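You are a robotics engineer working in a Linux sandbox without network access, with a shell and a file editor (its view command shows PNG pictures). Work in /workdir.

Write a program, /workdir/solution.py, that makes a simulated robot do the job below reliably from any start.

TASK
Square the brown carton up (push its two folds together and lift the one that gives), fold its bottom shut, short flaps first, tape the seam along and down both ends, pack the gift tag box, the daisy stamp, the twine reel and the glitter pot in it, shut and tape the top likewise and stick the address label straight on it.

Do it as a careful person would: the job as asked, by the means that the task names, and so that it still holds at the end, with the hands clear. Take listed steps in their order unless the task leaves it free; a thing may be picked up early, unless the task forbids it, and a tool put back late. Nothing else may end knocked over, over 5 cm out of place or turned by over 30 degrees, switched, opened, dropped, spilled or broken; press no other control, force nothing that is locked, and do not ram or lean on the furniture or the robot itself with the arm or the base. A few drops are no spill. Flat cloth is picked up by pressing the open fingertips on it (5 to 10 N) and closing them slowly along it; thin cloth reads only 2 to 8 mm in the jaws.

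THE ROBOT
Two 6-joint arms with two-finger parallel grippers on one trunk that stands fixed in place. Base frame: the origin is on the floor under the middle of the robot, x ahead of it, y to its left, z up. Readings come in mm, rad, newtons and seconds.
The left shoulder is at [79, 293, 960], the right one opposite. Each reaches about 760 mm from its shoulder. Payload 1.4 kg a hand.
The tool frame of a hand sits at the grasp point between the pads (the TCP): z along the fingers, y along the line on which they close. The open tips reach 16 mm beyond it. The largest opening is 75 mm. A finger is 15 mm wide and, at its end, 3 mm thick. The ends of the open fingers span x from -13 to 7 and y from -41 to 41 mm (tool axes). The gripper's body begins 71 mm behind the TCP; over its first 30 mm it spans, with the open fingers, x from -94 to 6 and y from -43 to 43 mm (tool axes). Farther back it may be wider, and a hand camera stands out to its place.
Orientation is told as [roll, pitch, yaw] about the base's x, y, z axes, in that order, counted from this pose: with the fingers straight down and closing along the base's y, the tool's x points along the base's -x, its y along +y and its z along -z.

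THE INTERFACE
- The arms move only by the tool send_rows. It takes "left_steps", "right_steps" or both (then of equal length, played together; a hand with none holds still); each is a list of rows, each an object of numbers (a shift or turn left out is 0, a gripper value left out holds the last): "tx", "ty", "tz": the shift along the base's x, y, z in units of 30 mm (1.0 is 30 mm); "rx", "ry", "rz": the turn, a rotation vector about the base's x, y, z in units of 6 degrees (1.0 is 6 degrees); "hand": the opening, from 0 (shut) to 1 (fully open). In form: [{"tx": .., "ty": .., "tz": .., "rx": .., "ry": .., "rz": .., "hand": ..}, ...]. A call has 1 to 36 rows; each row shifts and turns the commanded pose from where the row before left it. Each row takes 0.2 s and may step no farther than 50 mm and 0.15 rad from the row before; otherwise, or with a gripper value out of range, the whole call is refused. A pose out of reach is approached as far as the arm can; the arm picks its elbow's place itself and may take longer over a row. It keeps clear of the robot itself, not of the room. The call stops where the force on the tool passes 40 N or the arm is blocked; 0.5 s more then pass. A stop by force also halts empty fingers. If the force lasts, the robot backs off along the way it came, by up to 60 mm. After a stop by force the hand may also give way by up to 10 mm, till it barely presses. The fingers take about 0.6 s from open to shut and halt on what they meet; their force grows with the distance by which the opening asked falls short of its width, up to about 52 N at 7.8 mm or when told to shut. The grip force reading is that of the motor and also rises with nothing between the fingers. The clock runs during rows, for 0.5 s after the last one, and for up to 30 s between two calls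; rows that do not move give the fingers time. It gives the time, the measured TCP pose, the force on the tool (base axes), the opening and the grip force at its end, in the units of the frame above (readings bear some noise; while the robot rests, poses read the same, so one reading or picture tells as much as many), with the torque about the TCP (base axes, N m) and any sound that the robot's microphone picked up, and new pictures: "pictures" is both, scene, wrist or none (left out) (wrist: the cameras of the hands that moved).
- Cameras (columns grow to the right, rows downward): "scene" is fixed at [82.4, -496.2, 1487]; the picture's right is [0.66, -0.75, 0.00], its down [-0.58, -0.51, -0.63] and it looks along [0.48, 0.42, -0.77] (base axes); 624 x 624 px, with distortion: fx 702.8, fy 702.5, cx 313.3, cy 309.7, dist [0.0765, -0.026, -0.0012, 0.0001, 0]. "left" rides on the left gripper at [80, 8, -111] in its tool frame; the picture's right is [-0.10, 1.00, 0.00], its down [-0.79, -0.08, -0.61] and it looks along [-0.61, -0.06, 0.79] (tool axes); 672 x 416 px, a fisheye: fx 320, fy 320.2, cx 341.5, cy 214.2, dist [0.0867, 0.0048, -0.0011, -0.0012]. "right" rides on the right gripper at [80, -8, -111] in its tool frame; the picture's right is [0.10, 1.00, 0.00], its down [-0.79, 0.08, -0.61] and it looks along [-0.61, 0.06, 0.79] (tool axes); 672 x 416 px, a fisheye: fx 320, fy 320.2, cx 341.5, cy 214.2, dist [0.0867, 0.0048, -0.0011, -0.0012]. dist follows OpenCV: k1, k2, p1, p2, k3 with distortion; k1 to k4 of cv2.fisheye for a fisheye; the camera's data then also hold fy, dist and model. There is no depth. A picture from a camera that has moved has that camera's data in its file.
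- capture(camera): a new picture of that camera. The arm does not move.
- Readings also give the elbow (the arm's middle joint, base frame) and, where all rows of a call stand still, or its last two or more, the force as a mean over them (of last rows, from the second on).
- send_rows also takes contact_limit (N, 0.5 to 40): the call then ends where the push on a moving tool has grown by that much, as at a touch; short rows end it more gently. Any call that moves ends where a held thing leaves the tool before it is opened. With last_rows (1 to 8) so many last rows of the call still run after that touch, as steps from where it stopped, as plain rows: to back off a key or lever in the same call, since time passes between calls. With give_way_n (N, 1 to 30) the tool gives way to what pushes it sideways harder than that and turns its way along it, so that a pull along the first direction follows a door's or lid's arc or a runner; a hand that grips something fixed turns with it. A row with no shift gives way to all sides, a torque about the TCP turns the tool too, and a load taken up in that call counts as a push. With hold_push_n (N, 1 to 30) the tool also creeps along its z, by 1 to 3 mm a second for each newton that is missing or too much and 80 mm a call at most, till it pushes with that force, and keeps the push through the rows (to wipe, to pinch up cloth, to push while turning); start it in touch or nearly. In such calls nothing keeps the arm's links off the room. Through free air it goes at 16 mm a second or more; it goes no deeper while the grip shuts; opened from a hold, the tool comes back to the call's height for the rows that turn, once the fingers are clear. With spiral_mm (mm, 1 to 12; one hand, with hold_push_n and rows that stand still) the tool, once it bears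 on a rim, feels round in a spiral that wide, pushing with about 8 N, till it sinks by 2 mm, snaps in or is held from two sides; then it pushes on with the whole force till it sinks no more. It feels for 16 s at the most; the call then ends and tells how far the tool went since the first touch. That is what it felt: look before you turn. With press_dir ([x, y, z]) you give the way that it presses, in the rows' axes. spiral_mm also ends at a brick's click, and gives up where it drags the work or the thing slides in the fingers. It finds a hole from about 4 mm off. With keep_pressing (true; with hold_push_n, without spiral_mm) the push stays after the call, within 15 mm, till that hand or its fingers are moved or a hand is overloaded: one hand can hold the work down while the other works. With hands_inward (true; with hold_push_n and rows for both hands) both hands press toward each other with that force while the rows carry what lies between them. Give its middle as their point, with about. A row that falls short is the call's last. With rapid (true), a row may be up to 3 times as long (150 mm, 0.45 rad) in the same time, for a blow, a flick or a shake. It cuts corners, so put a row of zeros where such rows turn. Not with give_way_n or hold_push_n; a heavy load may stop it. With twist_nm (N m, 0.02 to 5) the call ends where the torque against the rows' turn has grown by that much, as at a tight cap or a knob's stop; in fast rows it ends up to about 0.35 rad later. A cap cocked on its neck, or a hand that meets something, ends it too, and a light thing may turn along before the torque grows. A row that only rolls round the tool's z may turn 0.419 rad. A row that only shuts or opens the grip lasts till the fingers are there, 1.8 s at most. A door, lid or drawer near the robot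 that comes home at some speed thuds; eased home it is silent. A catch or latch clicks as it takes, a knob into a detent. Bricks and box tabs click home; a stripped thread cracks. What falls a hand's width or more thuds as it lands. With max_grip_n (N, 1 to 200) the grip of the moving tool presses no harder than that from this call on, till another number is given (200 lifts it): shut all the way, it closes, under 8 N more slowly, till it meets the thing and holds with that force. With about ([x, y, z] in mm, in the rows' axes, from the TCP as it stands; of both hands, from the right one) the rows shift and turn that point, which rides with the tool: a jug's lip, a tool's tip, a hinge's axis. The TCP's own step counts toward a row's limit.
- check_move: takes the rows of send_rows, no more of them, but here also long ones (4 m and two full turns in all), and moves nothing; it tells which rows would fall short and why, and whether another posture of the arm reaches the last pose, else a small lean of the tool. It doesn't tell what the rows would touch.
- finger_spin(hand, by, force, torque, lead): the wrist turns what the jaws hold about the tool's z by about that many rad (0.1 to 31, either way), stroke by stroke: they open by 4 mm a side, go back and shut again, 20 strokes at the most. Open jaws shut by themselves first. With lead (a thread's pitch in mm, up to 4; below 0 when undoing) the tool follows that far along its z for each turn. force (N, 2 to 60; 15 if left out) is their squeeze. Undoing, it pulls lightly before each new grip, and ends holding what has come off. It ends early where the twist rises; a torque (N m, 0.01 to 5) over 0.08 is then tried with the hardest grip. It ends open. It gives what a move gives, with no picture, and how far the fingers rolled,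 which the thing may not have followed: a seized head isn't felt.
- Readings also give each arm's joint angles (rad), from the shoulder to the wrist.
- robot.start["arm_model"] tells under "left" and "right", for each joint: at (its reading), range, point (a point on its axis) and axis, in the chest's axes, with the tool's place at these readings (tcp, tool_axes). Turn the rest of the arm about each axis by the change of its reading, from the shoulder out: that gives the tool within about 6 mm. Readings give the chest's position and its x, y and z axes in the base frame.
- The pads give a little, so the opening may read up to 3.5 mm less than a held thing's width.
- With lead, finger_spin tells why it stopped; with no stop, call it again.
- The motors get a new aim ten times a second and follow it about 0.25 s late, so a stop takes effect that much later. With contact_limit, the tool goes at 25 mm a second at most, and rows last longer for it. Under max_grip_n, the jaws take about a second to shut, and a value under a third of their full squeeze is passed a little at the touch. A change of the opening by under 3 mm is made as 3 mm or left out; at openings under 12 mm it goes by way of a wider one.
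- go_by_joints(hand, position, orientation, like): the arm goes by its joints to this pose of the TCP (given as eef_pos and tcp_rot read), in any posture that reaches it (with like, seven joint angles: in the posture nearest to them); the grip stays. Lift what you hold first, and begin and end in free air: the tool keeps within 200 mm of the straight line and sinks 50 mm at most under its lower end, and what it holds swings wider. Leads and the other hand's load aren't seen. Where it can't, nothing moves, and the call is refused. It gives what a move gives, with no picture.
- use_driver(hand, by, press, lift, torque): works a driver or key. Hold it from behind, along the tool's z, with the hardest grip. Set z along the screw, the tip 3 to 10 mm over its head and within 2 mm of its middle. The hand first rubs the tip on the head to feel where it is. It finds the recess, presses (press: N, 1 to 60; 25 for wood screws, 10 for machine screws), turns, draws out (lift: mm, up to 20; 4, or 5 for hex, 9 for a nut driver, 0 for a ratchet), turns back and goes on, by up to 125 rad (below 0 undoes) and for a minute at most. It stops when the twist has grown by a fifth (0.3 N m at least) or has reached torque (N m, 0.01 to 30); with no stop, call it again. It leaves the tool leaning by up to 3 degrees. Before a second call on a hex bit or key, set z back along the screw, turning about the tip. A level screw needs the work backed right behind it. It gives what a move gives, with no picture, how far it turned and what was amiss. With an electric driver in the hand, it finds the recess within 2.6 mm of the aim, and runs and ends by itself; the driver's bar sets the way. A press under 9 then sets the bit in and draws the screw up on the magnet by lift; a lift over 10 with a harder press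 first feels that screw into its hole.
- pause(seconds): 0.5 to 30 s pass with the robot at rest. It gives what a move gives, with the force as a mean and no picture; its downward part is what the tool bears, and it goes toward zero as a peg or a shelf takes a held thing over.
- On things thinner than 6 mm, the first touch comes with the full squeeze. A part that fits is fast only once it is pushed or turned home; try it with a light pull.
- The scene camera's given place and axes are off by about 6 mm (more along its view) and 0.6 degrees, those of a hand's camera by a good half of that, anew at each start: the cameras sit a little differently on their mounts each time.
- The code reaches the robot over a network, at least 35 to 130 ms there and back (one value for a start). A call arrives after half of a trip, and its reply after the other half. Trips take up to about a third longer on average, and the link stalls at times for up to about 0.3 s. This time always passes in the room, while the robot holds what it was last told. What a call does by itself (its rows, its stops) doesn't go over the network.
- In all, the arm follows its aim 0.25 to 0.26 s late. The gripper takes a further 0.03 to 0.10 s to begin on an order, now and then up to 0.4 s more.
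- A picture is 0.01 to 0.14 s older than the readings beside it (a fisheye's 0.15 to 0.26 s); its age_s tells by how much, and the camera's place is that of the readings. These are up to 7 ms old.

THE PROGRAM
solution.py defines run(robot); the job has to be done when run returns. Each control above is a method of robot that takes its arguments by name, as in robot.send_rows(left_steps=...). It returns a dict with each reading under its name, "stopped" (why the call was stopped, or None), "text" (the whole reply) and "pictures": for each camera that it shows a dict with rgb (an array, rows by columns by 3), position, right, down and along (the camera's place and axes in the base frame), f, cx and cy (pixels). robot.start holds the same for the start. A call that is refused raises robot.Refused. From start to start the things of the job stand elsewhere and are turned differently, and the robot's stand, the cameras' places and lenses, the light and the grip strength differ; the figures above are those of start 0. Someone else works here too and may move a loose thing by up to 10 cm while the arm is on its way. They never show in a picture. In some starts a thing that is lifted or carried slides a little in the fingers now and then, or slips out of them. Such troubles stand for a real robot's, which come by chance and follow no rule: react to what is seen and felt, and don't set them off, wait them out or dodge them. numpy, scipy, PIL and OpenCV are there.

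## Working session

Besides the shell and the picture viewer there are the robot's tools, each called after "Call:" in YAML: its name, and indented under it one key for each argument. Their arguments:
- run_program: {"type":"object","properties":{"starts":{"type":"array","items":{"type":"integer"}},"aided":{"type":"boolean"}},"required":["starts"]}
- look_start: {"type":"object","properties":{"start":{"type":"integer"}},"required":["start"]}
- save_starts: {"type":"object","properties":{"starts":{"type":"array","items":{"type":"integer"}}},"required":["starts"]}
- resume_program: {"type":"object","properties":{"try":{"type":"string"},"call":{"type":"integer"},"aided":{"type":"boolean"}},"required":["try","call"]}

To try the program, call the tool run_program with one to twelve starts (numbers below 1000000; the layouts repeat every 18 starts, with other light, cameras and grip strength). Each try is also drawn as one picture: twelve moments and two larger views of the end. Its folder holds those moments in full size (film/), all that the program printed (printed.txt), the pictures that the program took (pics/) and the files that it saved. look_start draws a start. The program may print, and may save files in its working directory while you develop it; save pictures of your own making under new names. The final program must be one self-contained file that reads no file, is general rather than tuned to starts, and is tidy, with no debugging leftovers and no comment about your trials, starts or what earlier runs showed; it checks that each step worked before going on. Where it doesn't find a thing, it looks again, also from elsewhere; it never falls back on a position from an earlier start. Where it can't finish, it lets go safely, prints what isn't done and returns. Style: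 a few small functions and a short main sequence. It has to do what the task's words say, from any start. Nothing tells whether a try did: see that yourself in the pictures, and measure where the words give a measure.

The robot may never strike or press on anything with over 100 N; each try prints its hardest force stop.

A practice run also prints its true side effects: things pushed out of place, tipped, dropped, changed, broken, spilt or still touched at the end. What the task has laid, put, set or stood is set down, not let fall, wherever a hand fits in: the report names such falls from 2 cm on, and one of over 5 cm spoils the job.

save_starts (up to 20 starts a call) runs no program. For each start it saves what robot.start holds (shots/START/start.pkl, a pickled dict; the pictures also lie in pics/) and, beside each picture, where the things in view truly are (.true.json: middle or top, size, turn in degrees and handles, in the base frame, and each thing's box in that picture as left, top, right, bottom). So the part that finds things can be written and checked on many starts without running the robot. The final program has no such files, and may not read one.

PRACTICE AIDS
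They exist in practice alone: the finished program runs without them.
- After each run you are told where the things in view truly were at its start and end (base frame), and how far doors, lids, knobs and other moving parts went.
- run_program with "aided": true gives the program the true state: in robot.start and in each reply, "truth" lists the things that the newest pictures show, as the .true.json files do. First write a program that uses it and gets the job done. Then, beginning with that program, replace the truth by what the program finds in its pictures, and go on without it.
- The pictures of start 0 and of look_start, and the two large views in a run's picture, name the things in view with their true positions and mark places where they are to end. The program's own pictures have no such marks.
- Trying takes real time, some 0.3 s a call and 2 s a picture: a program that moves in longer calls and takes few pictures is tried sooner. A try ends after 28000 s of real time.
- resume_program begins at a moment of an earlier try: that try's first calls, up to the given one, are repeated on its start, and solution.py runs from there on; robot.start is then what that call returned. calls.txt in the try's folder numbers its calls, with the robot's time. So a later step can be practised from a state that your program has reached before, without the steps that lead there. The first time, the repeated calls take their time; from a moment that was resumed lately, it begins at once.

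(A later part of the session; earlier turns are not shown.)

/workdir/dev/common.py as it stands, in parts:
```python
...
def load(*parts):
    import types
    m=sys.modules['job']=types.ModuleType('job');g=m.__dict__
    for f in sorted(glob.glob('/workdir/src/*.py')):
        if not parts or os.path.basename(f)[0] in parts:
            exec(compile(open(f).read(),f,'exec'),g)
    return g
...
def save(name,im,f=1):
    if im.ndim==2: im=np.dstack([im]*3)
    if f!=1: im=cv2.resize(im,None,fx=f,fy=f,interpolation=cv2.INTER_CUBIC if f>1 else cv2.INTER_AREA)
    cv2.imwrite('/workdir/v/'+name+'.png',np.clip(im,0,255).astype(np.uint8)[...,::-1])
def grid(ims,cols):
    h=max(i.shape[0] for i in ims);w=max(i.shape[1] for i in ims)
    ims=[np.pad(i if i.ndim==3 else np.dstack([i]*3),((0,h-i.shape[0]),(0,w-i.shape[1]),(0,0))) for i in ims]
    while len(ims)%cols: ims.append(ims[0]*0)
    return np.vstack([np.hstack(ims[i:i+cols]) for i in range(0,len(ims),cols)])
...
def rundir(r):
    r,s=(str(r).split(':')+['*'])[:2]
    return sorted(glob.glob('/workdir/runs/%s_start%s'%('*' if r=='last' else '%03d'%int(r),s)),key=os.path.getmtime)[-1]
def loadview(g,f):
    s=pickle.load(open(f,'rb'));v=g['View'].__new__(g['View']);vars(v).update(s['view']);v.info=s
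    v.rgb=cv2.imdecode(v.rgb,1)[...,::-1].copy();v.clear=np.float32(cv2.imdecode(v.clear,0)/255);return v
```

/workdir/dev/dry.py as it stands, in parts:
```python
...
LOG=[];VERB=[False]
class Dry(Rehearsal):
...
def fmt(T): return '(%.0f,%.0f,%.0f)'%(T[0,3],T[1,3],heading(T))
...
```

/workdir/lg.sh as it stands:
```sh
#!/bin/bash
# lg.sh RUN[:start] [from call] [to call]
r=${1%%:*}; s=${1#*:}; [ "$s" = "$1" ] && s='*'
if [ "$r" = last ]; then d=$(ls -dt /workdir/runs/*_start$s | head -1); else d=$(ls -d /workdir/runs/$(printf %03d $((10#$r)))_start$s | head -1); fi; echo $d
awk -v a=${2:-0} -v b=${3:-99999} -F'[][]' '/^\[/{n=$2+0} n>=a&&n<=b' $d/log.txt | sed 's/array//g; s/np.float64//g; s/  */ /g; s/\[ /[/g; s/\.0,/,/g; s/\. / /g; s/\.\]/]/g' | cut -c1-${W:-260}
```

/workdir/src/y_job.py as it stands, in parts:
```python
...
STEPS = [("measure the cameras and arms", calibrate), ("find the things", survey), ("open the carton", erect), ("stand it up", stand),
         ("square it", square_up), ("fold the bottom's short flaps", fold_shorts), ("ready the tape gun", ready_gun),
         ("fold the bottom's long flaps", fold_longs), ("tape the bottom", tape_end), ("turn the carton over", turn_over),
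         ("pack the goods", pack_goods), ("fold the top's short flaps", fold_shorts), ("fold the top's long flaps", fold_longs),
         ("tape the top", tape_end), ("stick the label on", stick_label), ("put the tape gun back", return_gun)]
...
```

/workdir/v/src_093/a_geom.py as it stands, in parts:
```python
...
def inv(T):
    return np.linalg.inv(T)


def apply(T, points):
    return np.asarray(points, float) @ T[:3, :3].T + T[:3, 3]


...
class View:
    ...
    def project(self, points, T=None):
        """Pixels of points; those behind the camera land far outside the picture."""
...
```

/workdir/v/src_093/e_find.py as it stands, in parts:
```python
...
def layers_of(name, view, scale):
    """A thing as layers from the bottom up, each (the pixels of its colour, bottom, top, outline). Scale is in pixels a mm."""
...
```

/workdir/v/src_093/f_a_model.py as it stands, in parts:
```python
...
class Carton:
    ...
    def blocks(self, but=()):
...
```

```bash
cd /workdir; grep CHECKP runs/094_start11/log.txt | cut -d' ' -f1,3- | tr '\n' ';'; echo; W=200 ./lg.sh 94:11 40 | grep -v "fit\|plan\|CHECKP\|approach\| [lr] \[" | cut -c1-190
```

```text
[0] 0 t 0 real 0 cpu 1;[56] 1 t 72.5 real 83 cpu 10;[66] 2 t 76.8 real 103 cpu 12;[114] 3 t 168.9 real 203 cpu 25;[126] 4 t 199.1 real 232 cpu 27;[141] 5 t 235.4 real 281 cpu 41;[242] 6 t 418.2 real 522 cpu 69;[259] 7 t 449.0 real 557 cpu 72;[329] 8 t 570.4 real 689 cpu 94;[432] 9 t 727.9 real 897 cpu 102;[478] 10 t 799.0 real 959 cpu 108;
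/workdir/runs/094_start11
[55] [2.5 2.4 1.3 2.5 31.5 2.3 1.4 1.8]
[55] [2 1.8 1.2 2.3 2.4 1.8 2.3]
[55] right 8 7 [0.1 -0.6 0.1 0.2 -1 -0.1] [2.6 -0.9 7.4] [-2.8 -6.8 0.4]
[56] ===== find the things
[60] find gun scene score 0.68 moved [14.1 3.7]
[61] find feeder scene score 0.75 moved [8.3 3.7] err [-5.5 -8.5] 0.2
[62] find tray scene score 0.49 moved [20.6 5.9] err [-3.5 -13 ] -0.2
[63] find gift tag box scene score 0.68 moved [59.2 4.5] err [-4.1 -6.1] -4.7
[64] find daisy stamp scene score 0.69 moved [58.5 2.6] err [-5.6 -10.4] -2.8
[65] find twine reel scene score 0.55 moved [63.5 0 ] err [-5.8 -8.6] -0.2
[66] find glitter pot scene score 0.51 moved [59.7 0 ] err [-5 -6.5] -0.2
[66] ===== open the carton
[67] located [517.4 -162.6 746.7] shear -86.3 moved [10.8 3.6] err [-5.3 -5.1 -0.2] -0.5 tilt 0 flaps [0 0 0 0] 
[67] rehearsed trial [1] 0.9
[95] located [416.7 -243.2 749.9] shear -83.9 moved [59.1 0.7] err [-5.3 -5.9 -0.2] -0.8 tilt 0 flaps [0 0 0 0] 
[95] strength 22.0 21.0
[104] [424 -153 742] -90.0 0 open [-1.8 18.3 10.8] [3.9 -16.3 -3.2] 371.9
[105] [425 -154 742] -90.0 0 lw3 open [1.6 21.8 10.2] [0.6 -22.5 -0.7] 373.2
[106] [425 -154 742] -91.0 0 lw24 open [-2 24.1 11.4] [-1.8 -21.2 3.7] 365.4
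[107] [425 -155 742] -90.0 0 lw45 open [6.4 3.5 2.3] [-3.7 -6.4 0.6] 343.4
[108] [424 -219 744] -88.0 1 lw100 open [-2.2 4.4 1.3] [-0.7 -1.6 3 ] 247.9
[109] [422 -220 744] -89.0 1 lw39 open [-2.3 1.9 0.5] [-3.9 2.1 0.2] 387.5
[114] located [417.1 -284.5 791.1] shear -49.9 moved [1.5 1.7] err [-5.9 -5.8 -0.3] -0.0 tilt 0 flaps [0 0 0 0] 
[114] ===== stand it up
[115] located [417.1 -284.5 791.1] shear -50.0 moved [0 0] err [-5.8 -5.7 -0.3] -0.1 tilt 0 flaps [0 0 0 0] 
[115] rehearsed stand_up [0] 4.2
[121] pinched [2.6]
[122] [340 -59 858] -64.0 69 bb-8 lw31 raised [0.1 0.9 3.2]
[123] [358 -54 869] -64.0 92 bb-2 lw34 stood [4.5 2.2 -11.8]
[126] ===== square it
[127] located [415.8 -101.3 867 ] shear -54.8 moved [8 1] err [-6.1 -4.7 1 ] -0.5 tilt 90 flaps [0 0 0 0] bb-4 lw34
[127] rehearsed trial [4] 0.6
[135] pinched [2.6, 2.6]
[141] located [421.2 -103.9 867 ] shear -1.5 moved [2.2 0.9] err [-5.9 -7.2 1 ] -0.5 tilt 90 flaps [0 0 0 0] bb-4 lw88
[141] ===== fold the bottom's short flaps
[142] located [421.1 -104 867 ] shear -1.5 moved [0.1 0 ] err [-6 -7.3 1 ] -0.4 tilt 90 flaps [0 0 0 0] bb-4 lw88
[142] rehearsed trial [5] 1.5
[143] located [421.2 -103.9 867 ] shear -1.4 moved [0.1 0.1] err [-5.9 -7.4 1 ] -0.4 tilt 90 flaps [0 0 0 0] bb-4 lw88
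[150] pinched [2.6]
[153] [358 -122 866] -66.0 90 lb55 bb-4 lw87 bent
[158] located [424.7 -101.8 867 ] shear -2.8 moved [4.1 2.4] err [-5.8 -7.7 1 ] 0.0 tilt 90 flaps [33 0 0 0] lb30 bb-4 lw86
[163] pinched [2.6]
[189] [359 -124 866] -65.0 90 lb146 bb-4 lw87 folded
[195] located [425 -103.4 867 ] shear -1.8 moved [1.6 0.1] err [-6.1 -8.4 1 ] -0.0 tilt 90 flaps [111 0 0 0] bb-4 lb112 lw87
[201] pinched [2.6]
[204] [356 -124 866] -65.0 90 rb56 bb-4 lb86 lw88 bent
[209] located [421.5 -103.2 867 ] shear -1.2 moved [3.5 0.5] err [-5.1 -8.5 1 ] -0.6 tilt 90 flaps [111 24 0 0] rb31 bb-4 lb86 lw87
[218] pinched [2.6]
[236] [361 -122 866] -65.0 90 rb144 lb86 bb-4 lw87 folded
[242] located [425.9 -103.1 867 ] shear -1.1 moved [4.4 0.4] err [-5.8 -10.1 1 ] -1.0 tilt 90 flaps [111 93 0 0] lb86 bb-4 rb92 lw87
[242] ===== ready the tape gun
[248] find gun hand score 0.43 moved [8.8 2 ] err [-14.4 -16.4] -1.3
[251] gun width 21.8
[259] find gun scene score 0.42 moved [11 0.7]
[259] ===== fold the bottom's long flaps
[260] located [425.9 -102.4 867 ] shear -1.4 moved [0.7 0.1] err [-6 -9 1] -0.9 tilt 90 flaps [111 93 0 0] lb86 bb-4 rb92 lw87
[260] rehearsed trial [0] 4.5
[266] pinched [2.6]
[272] located [460 -121.7 867 ] shear -1.5 moved [2.5 1.4] err [-6.4 -8.7 1 ] -0.6 tilt 90 flaps [111 93 0 0] lb86 bb-4 rb91 lw87
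[278] pinched [2.6]
[281] [414 -170 867] -41.0 90 lb87 bb56 rb88 lw89 bent
[286] located [459.6 -122.3 867 ] shear -0.2 moved [0.7 1.5] err [-6 -9.1 1 ] -0.1 tilt 90 flaps [111 93 33 0] lb86 bb31 rb87 lw89
[292] pinched [2.6]
[295] [414 -169 866] -43.0 90 lb88 fb55 bb30 rb87 lw89 bent
[300] located [461.5 -120.1 867 ] shear -0.0 moved [3 1.8] err [-6.6 -8.4 1 ] -0.8 tilt 90 flaps [111 93 33 27] lb86 fb30 bb30 rb86 lw89
[325] [422 -164 866] -43.0 90 fb90 bb90 lb90 rb90 bt7 ft-2 lw91 pressed
[329] located [465.2 -118.2 867 ] shear 0.2 moved [4.1 1.4] err [-6.4 -9.1 1 ] -0.4 tilt 90 flaps [111 93 51 57] fb53 lb88 lw89
[329] ===== tape the bottom
[330] located [465.2 -118.2 867 ] shear 0.3 moved [0 0] err [-6.3 -9.1 1 ] -0.4 tilt 90 flaps [111 93 51 57] fb53 lb88 lw89
[335] find gun hand score 0.49 moved [1.6 0.4] err [-4.1 -10.9] -0.5
[340] gun width 21.8
[359] [421 -166 866] -42.0 90 lb87 fb52 bb52 rb87 lw90 roller [-0.2 -120.6 41.7] th 263 F [0.4 -0.2 -7.1] rip rip
[360] [421 -166 866] -42.0 90 lb87 fb52 bb52 rb87 lw90 wall
[362] located [466.7 -118.6 867 ] shear 0.6 moved [1.6 0.1] err [-5.6 -9.7 1 ] -0.6 tilt 90 flaps [111 93 51 57] lb87 fb52 bb52 rb87 lw90
[379] [419 -166 866] -43.0 90 lb90 fb90 bb90 rb90 lw90 roller [1.3 -88.5 66 ] th 257 F [5.5 -0.2 5.6] rip rip rip
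[380] [419 -166 866] -43.0 90 lb90 fb90 bb90 rb90 lw90 corner
[386] [419 -166 866] -43.0 90 lb90 bb90 fb90 rb90 lw90 roller [-2.2 79.2 66.4] th 233 F [1.6 -1.3 6.1] rip rip rip, rip rip rip, rip
[387] [419 -166 866] -43.0 90 lb90 bb90 fb90 rb90 lw90 along
[388] located [465.1 -117.9 867 ] shear 0.5 moved [1.8 0.4] err [-5.7 -8.5 1 ] 0.1 tilt 90 flaps [90 90 90 90] lb90 bb90 fb90 rb90 lw90
[407] [419 -166 866] -43.0 90 lb90 bb90 fb90 rb90 lw90 roller [-3.3 124.7 37.2] th 225 F [-0.2 -1 -4 ] rip rip, rip rip rip, rip rip
[411] [419 -166 866] -43.0 90 lb90 bb90 fb90 rb90 lw90 roller [-0.6 118.7 7.5] th 224 F [-2.3 3 -4.8] , rip rip rip, rip rip rip rip
[412] [419 -166 866] -43.0 90 lb90 bb90 fb90 rb90 lw90 down
[418] [419 -166 866] -43.0 90 lb90 bb90 fb90 rb90 lw90 roller [3.5 126 11.4] th 255 F [-5.7 4.3 -1.7] snap
[418] sounds heard: snap
[419] [419 -166 866] -43.0 90 lb90 bb90 fb90 rb90 lw90 roller [-1.6 151.8 15.6] th 255 F [-1.4 -3.1 -8 ] snap
[420] [419 -166 866] -43.0 90 lb90 bb90 fb90 rb90 lw90 cut
[431] located [464.7 -117.6 867 ] shear 0.3 moved [0.5 0 ] err [-6.3 -8 1 ] 0.0 tilt 90 flaps [90 90 90 90] lb90 lw90
[432] taped 1.0
[432] ===== turn the carton over
[433] located [464.6 -117.6 867 ] shear 0.3 moved [0.1 0.1] err [-6.6 -7.9 1 ] -0.1 tilt 90 flaps [90 90 90 90] lb90 lw90
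[433] rehearsed trial [0] 2.4
[447] [419 -166 866] -43.0 90 bb90 fb90 lb90 rb90 lw90 0.0 [0.5 2 -0.2] [0.2 -1.3 -0.1]
[448] [417 -168 867] -42.0 90 bb90 fb90 lb90 rb90 lw90 0.0 [3.5 5.8 -0.1] [-0 -2.2 -0.3]
[449] [420 -173 868] -39.0 84 bb90 fb90 lb90 rb90 lw90 10.0 [5.4 1.2 8.3] [1.3 -2.9 -3.6]
[450] [424 -177 864] -37.0 79 bb90 fb90 lb90 rb90 lw90 20.0 [2.6 -0.7 7.1] [2.1 -3.6 -7.1]
[451] [426 -181 863] -36.0 77 bb90 fb90 lb90 rb90 lw90 30.0 [-3.3 -7 16.5] [5.1 -3.2 -15.5]
[452] [426 -183 862] -35.0 74 bb90 fb90 lb90 rb90 lw90 40.0 [-8.5 -13.5 21 ] [8.9 -2.4 -18.8]
[453] [437 -183 837] -33.0 50 fb90 bb90 lb90 rb90 lw90 50.0 [-7.5 -6.6 9 ] [7.1 -1.1 -8.1]
[454] [448 -179 813] -29.0 34 fb90 bb90 lb90 rb90 lw90 60.0 [-1.2 -3 2.7] [3.3 -0.1 -3.4]
[455] [455 -168 790] -29.0 23 fb90 bb90 lb90 rb90 lw90 70.0 [1.1 -1.8 0.4] [2 -0.9 -2.1]
[456] [459 -157 774] -29.0 17 fb90 bb90 lb90 rb90 ft4 lw90 76.0 [0.5 -4.3 1.3] [3.8 -0.4 3.8]
[457] [467 -141 755] -29.0 8 fb90 bb90 lb90 rb90 ft3 lw90 82.0 [2.3 -2.8 4.2] [7.1 2.6 5.2]
[458] [466 -144 756] -30.0 7 fb90 bb90 lb90 rb90 ft2 lw90 87.0 [-0.8 -3.5 -7.9] [2.6 -1.4 4.1]
[459] [464 -152 745] -31.0 4 fb90 bb90 lb90 rb90 ft4 lw90 90.0 [1.4 -0.7 -3.2] [2.4 -0.4 4.2]
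[460] [464 -150 742] -31.0 0 fb90 rb90 lb90 bb90 lw90 90.0 [0.4 0.3 -0.8] [0.9 -0.3 1.2]
[463] located [457.4 -158.6 818.5] shear 0.2 moved [18.6 3.6] err [-6.9 -8.4 -0.2] 0.2 tilt 0 flaps [0 0 0 0] bb90 lb90
[472] pinched [2.6]
[473] [516 -43 805] -27.0 77 bb90 rb90 lw90 raised [4.6 -2.2 6.9]
[474] [513 -55 793] -26.0 90 bb90 rb90 bt3 lw90 stood [-2.7 -7.2 -3 ]
[478] ===== pack the goods
[479] located [474.6 -134.4 793 ] shear 0.9 moved [11.1 1.2] err [-5.9 -8.9 1 ] 0.1 tilt 90 flaps [0 0 0 0] bb90 rb90 lb90 lw90
[479] rehearsed trial [5] 0.9
[486] pinched [2.6]
[492] located [429.4 -211 793 ] shear 1.4 moved [3 0.5] err [-5 -7.9 1 ] -0.4 tilt 90 flaps [0 0 0 0] lb90 bb90 fb90 lw90
[493] find gift tag box scene score 0.50 moved [2.8 5.3] err [-1.4 -5.2] -10.0
[493] stow gift tag box [15 -90 -10 16 7]
[500] find gift tag box hand score 0.83 moved [3.8 7.8] err [-5.2 -5.3] -2.2
[504] width gift tag box 44.2
[519] find gift tag box hand score 0.89 moved [64.5 3.1] err [-6 -9.5] -0.7
[526] find gift tag box hand score 0.92 moved [3.4 0.3] err [-7.1 -6.3] -0.4
[531] width gift tag box 44.2
[539] [512 -199 792] -88.0 90 fb90 lb90 bb90 rb90 lw90 down
[544] TROUBLE the carton is not to be seen as it should stand persist/pack_goods/locate/expect
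[545] [512 -199 792] -88.0 90 rb90 trouble
[553] TROUBLE the carton is not to be seen as it should stand persist/pack_goods/locate/expect
[554] [512 -199 792] -88.0 90 rb90 trouble
[562] TROUBLE the carton is not to be seen as it should stand persist/pack_goods/locate/expect
[563] [512 -199 792] -88.0 90 rb90 trouble
[569] GAVE UP pack the goods
```

```bash
cd /workdir; for s in 2 8 10; do W=170 ./lg.sh 94:$s 40 | grep  "find\|fit\|start" | head -12; done;  W=170 ./lg.sh 94:11 490 545 | grep fit; W=170 ./lg.sh 94:16 180 | grep -v "fit\|CHECKP\|approach\| [lr] \[" | tail -62; cd dev; python3 - <<'E'
from common import *
g=load();ims=[]
for r,p in (('94:2','find_reel'),('94:8','find_box'),('94:10','trouble'),('94:11','trouble')):
    v=loadview(g,sorted(glob.glob(rundir(r)+'/v_*'+p+'*'))[0]);im=v.rgb.copy()
    if p=='trouble':
        b=v.info['carton'].blocks();o,pp,_,_=g['outline'](v,b)
        for px in v.project(g['on_blocks'](b,o,pp)): cv2.circle(im,tuple(map(int,px)),1,(0,255,255),-1)
    im[v.clear<.5,0]=120
    ims.append(im)
save('a',grid(ims,2),0.9)
E
```

```text
/workdir/runs/094_start2
[56] ===== find the things
[60] find gun scene score 0.05 moved [154.5 25 ] err [150.5 -22.8] 12.8
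[63] find gun hand score 0.48 moved [39 11.3] err [-4 2] -1.0
[65] find feeder scene score 0.29 moved [156.7 33.2] err [147 77.4] -33.5
[68] find feeder hand score 0.66 moved [27.3 0.2] err [1.7 3.6] -0.1
[70] find tray scene score 0.12 moved [217.5 17.1] err [-159.2 -135.6] 5.8
[73] find tray hand score 0.48 moved [24.2 11.2] err [8.6 0.5] -0.1
[75] find gift tag box scene score 0.14 moved [202.7 10.4] err [-126.2 -218.9] -10.5
[78] find gift tag box hand score 0.60 moved [53.6 1.1] err [3 2.2] -1.1
[80] find daisy stamp scene score 0.14 moved [214.2 88.1] err [-84.9 -123.4] 1.9
[83] find daisy stamp hand score 0.72 moved [60.6 1.4] err [2.9 2.8] -1.5
/workdir/runs/094_start8
[56] ===== find the things
[59] find gun scene score 0.70 moved [47 0.4]
[60] find feeder scene score 0.55 moved [11.1 6.2] err [-1.7 2.3] -2.9
[61] find tray scene score 0.13 moved [10.3 0.8] err [-4.3 5.1] -0.5
[64] find tray hand score 0.51 moved [13.4 0 ] err [-5.5 -4.2] 0.3
[66] find gift tag box scene score 0.18 moved [170.3 37.9] err [-185.2 -140.9] -37.5
[69] find gift tag box hand score 0.34 moved [57.4 0.3] err [-8.2 1.7] 0.6
[78] find gun scene score 0.70 moved [47 0.4]
[79] find feeder scene score 0.27 moved [12.7 4 ] err [-1.9 0.4] -0.6
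[82] find feeder hand score 0.91 moved [8.7 3.1] err [-5.9 3.2] 0.2
[84] find tray scene score 0.14 moved [10.9 1.2] err [-4.4 9.5] -0.9
/workdir/runs/094_start10
[53] ===== find the things
[57] find gun scene score 0.79 moved [57.1 9 ] err [-6 -13.8] -0.0
[58] find feeder scene score 0.11 moved [79.4 17.4] err [-101.9 -21.4] 31.4
[61] find feeder hand score 0.87 moved [17.9 13.8] err [-5.3 -10.3] 0.1
[63] find tray scene score 0.28 moved [45.9 3.5] err [-67.7 18.1] 1.5
[66] find tray hand score 0.57 moved [26.6 4.6] err [-0.4 -8.6] 0.4
[68] find gift tag box scene score 0.41 moved [53.9 1.4] err [-2.2 -8.4] -1.0
[69] find daisy stamp scene score 0.33 moved [69.8 10.4] err [73.9 -33.9] -10.0
[72] find daisy stamp hand score 0.71 moved [63.2 3 ] err [-4.9 -9.8] 3.4
[74] find twine reel scene score 0.55 moved [60.6 0 ] err [-4 -10.5] 0.4
[75] find glitter pot scene score 0.43 moved [61.8 0 ] err [-3.2 -6.4] 0.4
[492] fit 18 162 34
[542] fit 18 124 32
[542] fit 114 124 32
[544] fit 18 166 70
[544] fit 114 166 70
/workdir/runs/094_start16
[185] located [363.4 -131.8 867 ] shear -1.4 moved [0.4 0.2] err [-10.6 -0.5 1 ] -0.3 tilt 90 flaps [36 0 0 0] lb123 lw87
[185] rehearsed trial [0] 1.8
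[186] located [363.4 -131.8 867 ] shear -1.3 moved [0.1 0 ] err [-10.5 -0.5 1 ] -0.3 tilt 90 flaps [36 0 0 0] lb123 lw87
[186] plan right 103.5 9.1 fold_shorts/fold_both_shorts/fold_short/hold
[193] pinched [2.6]
[193] plan left 82.7 3.2 fold_shorts/fold_both_shorts/fold_short/sweep
[208] [303 -160 868] -68.0 90 lb148 bb-5 lw87 folded
[216] located [363.6 -132.4 867 ] shear -1.2 moved [0.7 0.1] err [-11.3 -1.4 1 ] -0.2 tilt 90 flaps [111 0 0 0] lb112 lw87
[216] plan right 100.0 2.0 fold_shorts/fold_both_shorts/bend
[223] pinched [2.6]
[226] [302 -158 866] -68.0 90 rb56 bb-5 lb96 lw88 bent
[231] located [362.4 -130.7 867 ] shear -1.1 moved [2.1 0.7] err [-10.1 -0.7 1 ] -0.5 tilt 90 flaps [111 24 0 0] rb30 bb-5 lb96 lw87
[231] plan left 105.3 11.7 fold_shorts/fold_both_shorts/fold_short/hold
[238] pinched [2.6]
[238] plan right 78.4 3.3 fold_shorts/fold_both_shorts/fold_short/sweep
[255] [304 -157 866] -67.0 90 rb144 lb96 bb-5 lw87 folded
[261] located [365 -131.3 867 ] shear -0.8 moved [2.7 0.5] err [-10.5 -2 1 ] -1.0 tilt 90 flaps [111 93 0 0] lb96 bb-5 rb94 lw87
[261] ===== ready the tape gun
[262] plan right 103.6 8.1 ready_gun/swing_gun/take_gun/reach_for/way_to
[265] find gun hand score 0.48 moved [2 0.6] err [-12.2 -2.4] -0.5
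[267] gun width 21.8
[274] find gun scene score 0.53 moved [6.2 0.2]
[274] ===== fold the bottom's long flaps
[275] located [365.1 -131.1 867 ] shear -0.9 moved [0.2 0 ] err [-10.5 -1.7 1 ] -1.0 tilt 90 flaps [111 93 0 0] lb96 bb-5 rb94 lw87
[275] rehearsed trial [0] 3.5
[275] plan left 104.9 11.3 fold_longs/shift/hold
[283] pinched [2.6]
[291] located [446.3 -137 867 ] shear -1.5 moved [7.7 2 ] err [-10.8 0.5 1 ] -0.2 tilt 90 flaps [111 93 0 0] bb-5 lb96 rb92 lw87
[291] plan left 106.8 6.8 fold_longs/fold_both_longs/bend
[298] pinched [2.6]
[301] [402 -192 866] -43.0 90 lb96 bb56 rb89 lw88 bent
[306] located [444.4 -138 867 ] shear -1.1 moved [2.2 1.1] err [-10.4 0.2 1 ] -0.3 tilt 90 flaps [111 93 33 0] lb96 bb31 rb88 lw88
[306] plan left 105.6 5.6 fold_longs/fold_both_longs/bend
[311] pinched [2.6]
[314] [400 -194 866] -44.0 90 lb96 fb55 bb30 rb87 lw88 bent
[319] located [444.7 -138.8 867 ] shear -0.2 moved [0.8 0.9] err [-10.1 0.4 1 ] -0.2 tilt 90 flaps [111 93 33 24] lb96 fb30 bb30 rb87 lw89
[320] plan left 88.9 4.5 fold_longs/fold_both_longs/press_long/sweep
[322] plan right 90.6 7.1 fold_longs/fold_both_longs/press_long/sweep
[342] [405 -192 866] -44.0 90 fb90 bb90 lb96 rb92 bt5 ft-2 lw89 pressed
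[346] located [445.6 -138.9 867 ] shear -0.2 moved [0.9 0.3] err [-10.9 -1 1 ] 0.1 tilt 90 flaps [111 93 51 57] fb53 lw89
[346] ===== tape the bottom
[347] located [445.6 -138.9 867 ] shear -0.3 moved [0.1 0.1] err [-10.8 -1 1 ] 0.2 tilt 90 flaps [111 93 51 57] fb53 lw89
[348] plan right 103.5 3.5 tape_end/run_tape/lift_gun/take_gun/reach_for
[351] find gun hand score 0.54 moved [1.4 0.1] err [-8.1 -2.2] -0.6
[356] gun width 21.8
[357] STOPPED stopped in row 4 (right hand): the held thing left the tool; the commanded pose is now the measured one tape_end/run_tape/lift_gun/move
[357] TROUBLE a hand was stopped: stopped in row 4 (right hand): the held thing left the tool; the commanded pose is now the measured one persist/tape_end/run_tape/lift_g
[358] [403 -193 866] -44.0 90 rb88 fb53 trouble
[365] located [445.6 -138.8 867 ] shear -0.3 moved [0 0.1] err [-10.9 -0.9 1 ] 0.1 tilt 90 flaps [111 93 51 57] fb53 lw89
[366] plan right -79.2 -79.2 tape_end/run_tape/lift_gun/take_gun/reach_for
[366] TROUBLE the right hand cannot get at its work persist/tape_end/run_tape/lift_gun/take_gun/reach_for/<lambda>/choose/adopt
[367] [403 -193 866] -44.0 90 fb53 lw89 trouble
[374] located [445.6 -138.9 867 ] shear -0.2 moved [0.1 0.1] err [-10.9 -1 1 ] 0.1 tilt 90 flaps [111 93 51 57] fb53 lb96 lw89
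[375] plan right -79.2 -79.2 tape_end/run_tape/lift_gun/take_gun/reach_for
[375] TROUBLE the right hand cannot get at its work persist/tape_end/run_tape/lift_gun/take_gun/reach_for/<lambda>/choose/adopt
[376] [403 -193 866] -44.0 90 fb53 lb96 lw89 trouble
[382] GAVE UP tape the bottom
```

View /workdir/v/a.png

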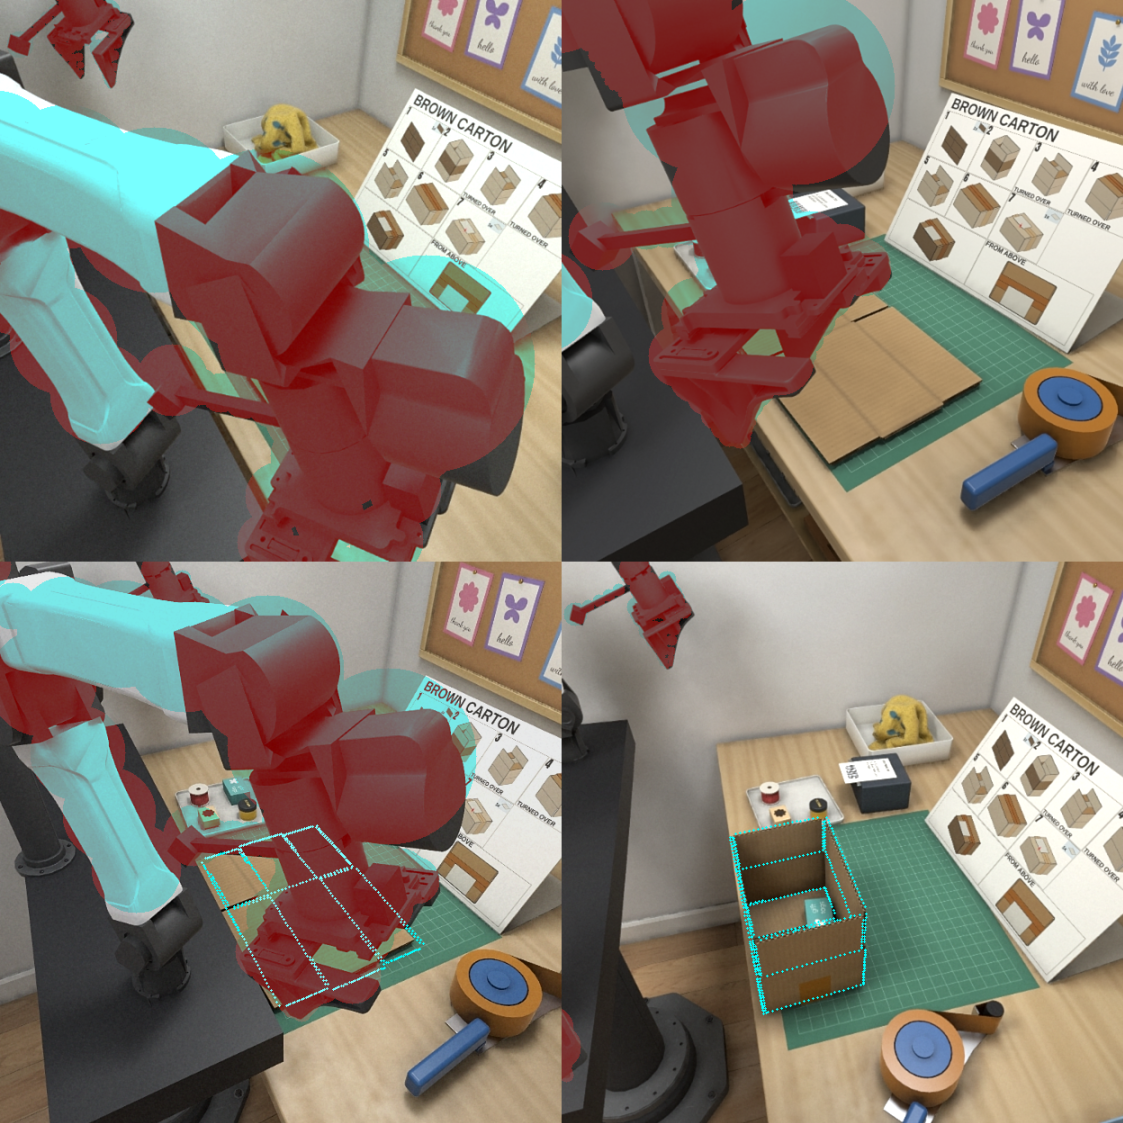

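```bash
cd /workdir; sed -n 1,60p src/d_mat.py; grep -n "^35[5-9] " runs/094_start16/trace.txt | cut -c1-330; cd dev; cat > ck.py <<'E'
from dry import *
def from_ck(run,k):
    n,real=pickle.load(open(rundir(run)+f'/ck_{k}.pkl','rb'))
    rig=Dry.__new__(Dry);vars(rig).update(vars(real));rig.robot=None;rig.top=True;rig.worst=99
    return rig
if __name__=='__main__':
    rig=from_ck(sys.argv[1],sys.argv[2]);VERB[0]=len(sys.argv)>4
    print('carton',fmt(rig.carton.T),'gun',fmt(rig.places['gun']),'leaflet',fmt(inv(rig.mat)@rig.places['leaflet']))
    try:
        for words,f in STEPS[int(sys.argv[2]):int(sys.argv[3])+1]: LOG.append('|'+f.__name__);f(rig)
    except Trouble as e: print(e)
    print(' '.join(LOG))
E
python3 ck.py 94:0 7 7 v | head -30
```

```text
# ---------------------------------------------------------------- the cutting mat as a measuring target

MAT = vec(200, 230)
GRID = 20.0
MAT_COLOUR = vec(83, 130, 108)


def hsv(rgb):
    """Hue in degrees, saturation and value from 0 to 1."""
    return cv2.split(cv2.cvtColor(cv2.GaussianBlur(rgb, (3, 3), 0).astype(np.float32) / 255, cv2.COLOR_RGB2HSV))


def green(view):
    h, s, v = hsv(view.rgb)
    return ((h > 115) & (h < 178) & (s > 0.17) & (v > 0.08)).astype(np.float32)


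def balance(views):
    """The gains for red, green and blue that give the mat its usual colour in a camera's pictures."""
    return MAT_COLOUR / np.median(np.concatenate([view.rgb[green(view) > 0] for view in views] + [[MAT_COLOUR]]), axis=0)


def grid_marks(view, mat, reach):
    """Where the mat's lines show: points on them, their normals, and the pixels at which they were found."""
    nx, ny = np.round(MAT / GRID - 1, 1)
    xs, ys = GRID * np.arange(-nx, nx + 0.1), GRID * np.arange(-ny, ny + 0.1)
    points = [(x, y + GRID / 2, 0) for x in xs for y in ys[:-1]]
    normals = [X] * len(points)
    points += [(x + GRID / 2, y, 0) for x in xs[:-1] for y in ys]
    normals += [Y] * (len(points) - len(normals))
    points, normals = np.array(points), np.array(normals)
    across = np.arange(-reach - 3, reach + 3.01, 0.5)
    along = np.cross(Z, normals)[:, None, None] * np.linspace(-6, 6, 9)[:, None]
    patch = apply(mat, points[:, None, None] + normals[:, None, None] * across[:, None, None] + along)
    clear = view.sample(green(view), patch).mean((1, 2)) > 0.97
    light = np.log(view.sample(view.rgb.astype(np.float32).sum(2), patch).mean(2) + 1)
    light = cv2.GaussianBlur(light, (0, 0), 1.2, sigmaY=0.01)
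    ridge = light[:, 6:-6] - (light[:, :-12] + light[:, 12:]) / 2
    top = np.clip(ridge.argmax(1), 1, ridge.shape[1] - 2)
    a, b, c = (ridge[np.arange(len(top)), top + k] for k in (-1, 0, 1))
    offset = across[6:-6][top] + 0.25 * (a - c) / np.minimum(a - 2 * b + c, -1e-6)
    found, beside = (view.project(apply(mat, points + normals * (offset[:, None] + k))) for k in (0, GRID))
    good = clear & (b > 0.02) & (b >= a) & (b >= c) & (np.linalg.norm(found - beside, axis=1) > 7)
    return apply(mat, points[good]), normals[good] @ mat[:3, :3].T, found[good]


def line_errors(view, T, points, normals, pixels):
    """Pixel distances of found marks from the lines on which they belong."""
    at = view.project(points, T)
    tangent = unit(view.project(points + np.cross(Z, normals), T) - at + 1e-9)
    return (pixels - at)[:, 0] * tangent[:, 1] - (pixels - at)[:, 1] * tangent[:, 0]


def lock_on_grid(view, mat, reaches=(7, 4, 3)):
    """Moves the view's camera till the grid fits. Returns the marks that fit."""
    for reach in reaches:
        marks = grid_marks(view, mat, reach)
        if len(marks[0]) < 25:
355:355 t=661.6 send_rows [('right_steps', 1)] tape_end/run_tape/lift_gun/take_gun/move stopped=None R [435.9, -538.7, 763.3] F[2.2, -2.3, -1.5] w52.2 
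356:356 t=663.7 send_rows [('right_steps', 6)] tape_end/run_tape/lift_gun/take_gun/grip stopped=None R [435.9, -538.0, 763.2] F[-1.8, 1.0, -0.5] w21.8 
357:357 t=665.3 send_rows [('right_steps', 4)] tape_end/run_tape/lift_gun/move stopped=stopped in row 4 (right hand): the held thing left the tool; the commanded pose is now the measured one R [446.4, -537.3, 806.0] F[-1.0, 0.7, -2.6] w0.0 stopped in row 4 (right hand): the held thing left the tool; the commanded pose is now the
358:358 t=665.3 capture [('camera', 'scene')] troubled/snap/look stopped=None  
359:359 t=667.0 send_rows [('left_steps', 3), ('max_grip_n', 200)] withdraw/grip stopped=None L [292.4, 337.5, 1033.2] F[0.3, -0.6, 0.6] w21.8 
carton (415,-104,25) gun (522,-502,81) leaflet (182,2,-10)
         (trial) either hold left 104.6 11.1
         (trial) either bend left 107.1 7.1
         (trial) either bend left 105.7 5.7
         (trial) sweep press_long left 90.1 6.0
         (trial) sweep press_long right 90.8 7.4
         (trial) choose <lambda> right -66.1 -66.1
         (trial) either hold left 104.6 11.4
         (trial) either bend left 107.3 7.3
         (trial) either bend left 106.0 6.0
         (trial) sweep press_long left 89.0 5.2
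         (trial) sweep press_long right 90.8 7.4
         (trial) choose <lambda> right -66.1 -66.1
         (trial) either hold left 104.6 11.1
         (trial) either bend left 107.2 7.2
         (trial) either bend left 103.1 3.1
         (trial) sweep press_long left 90.0 6.0
         (trial) sweep press_long right 90.6 7.2
         (trial) choose <lambda> right -66.1 -66.1
         (trial) either hold left 104.9 11.3
         (trial) either bend left 106.7 6.7
         (trial) either bend left 101.3 1.3
         (trial) sweep press_long left 90.4 7.0
         (trial) sweep press_long right 90.7 7.3
         (trial) choose <lambda> right -66.1 -66.1
         (trial) either hold left 105.1 11.5
         (trial) either bend left 106.9 6.9
         (trial) either bend left 105.8 5.8
         (trial) sweep press_long left -503.6 -54.5
         (trial) either hold left 104.6 11.1
```

```bash
cd /workdir; W=170 ./lg.sh 94:0 215 250| grep  "gun"; grep -n "def tan" -A6 src/*.py; cd dev; python3 - <<'E'
from common import *
g=load();globals().update({k:v for k,v in g.items() if k[:2]!='__'});ims=[]
fs=sorted(glob.glob(rundir('94:0')+'/v_*find_gun*'))+sorted(glob.glob(rundir('94:11')+'/v_*find_gun*'))[1:]
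for f in fs:
    v=loadview(g,f);im=v.rgb.copy();P=v.info['place']
    L=layers_of('gun',v,1)
    m=np.dstack([L[1][0]*255,L[1][0]*128+(v.clear<.5)*60,L[0][0]*255]).astype(np.uint8)
    for _,b,t,o in L:
        for z in (b,t):
            px=v.project(apply(P,np.column_stack([o,np.full(len(o),z)])))
            cv2.polylines(im,[np.int32(px)],True,(0,255,0),1)
    c=v.project(P[:3,3]).astype(int);r=170 if v.fisheye else 130
    def crop(i): return cv2.resize(cv2.getRectSubPix(i,(2*r,2*r),(float(c[0]),float(c[1]))),(260,260))
    ims.append(np.vstack([crop(im),crop(m)]))
save('a',grid(ims,6))
E
```

```text
[215] ===== ready the tape gun
[216] plan right 102.6 7.6 ready_gun/swing_gun/take_gun/reach_for/way_to
[219] find gun hand score 0.49 moved [2.6 0.9] err [-6.1 -16.8] -0.1
[222] gun width 21.8
[230] find gun scene score 0.55 moved [25.5 35 ]
src/d_mat.py:105:def tan(view):
src/d_mat.py-106-    h, s, v = hsv(view.rgb)
src/d_mat.py-107-    return ((h > 15) & (h < 55) & (s > 0.2) & (v > 0.15)).astype(np.float32)
src/d_mat.py-108-
src/d_mat.py-109-
src/d_mat.py-110-def mat_map(view, mat):
src/d_mat.py-111-    """The table seen from above, 2 mm a pixel: 1 on the bare mat, -1 off it, 0 where unknown."""
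```

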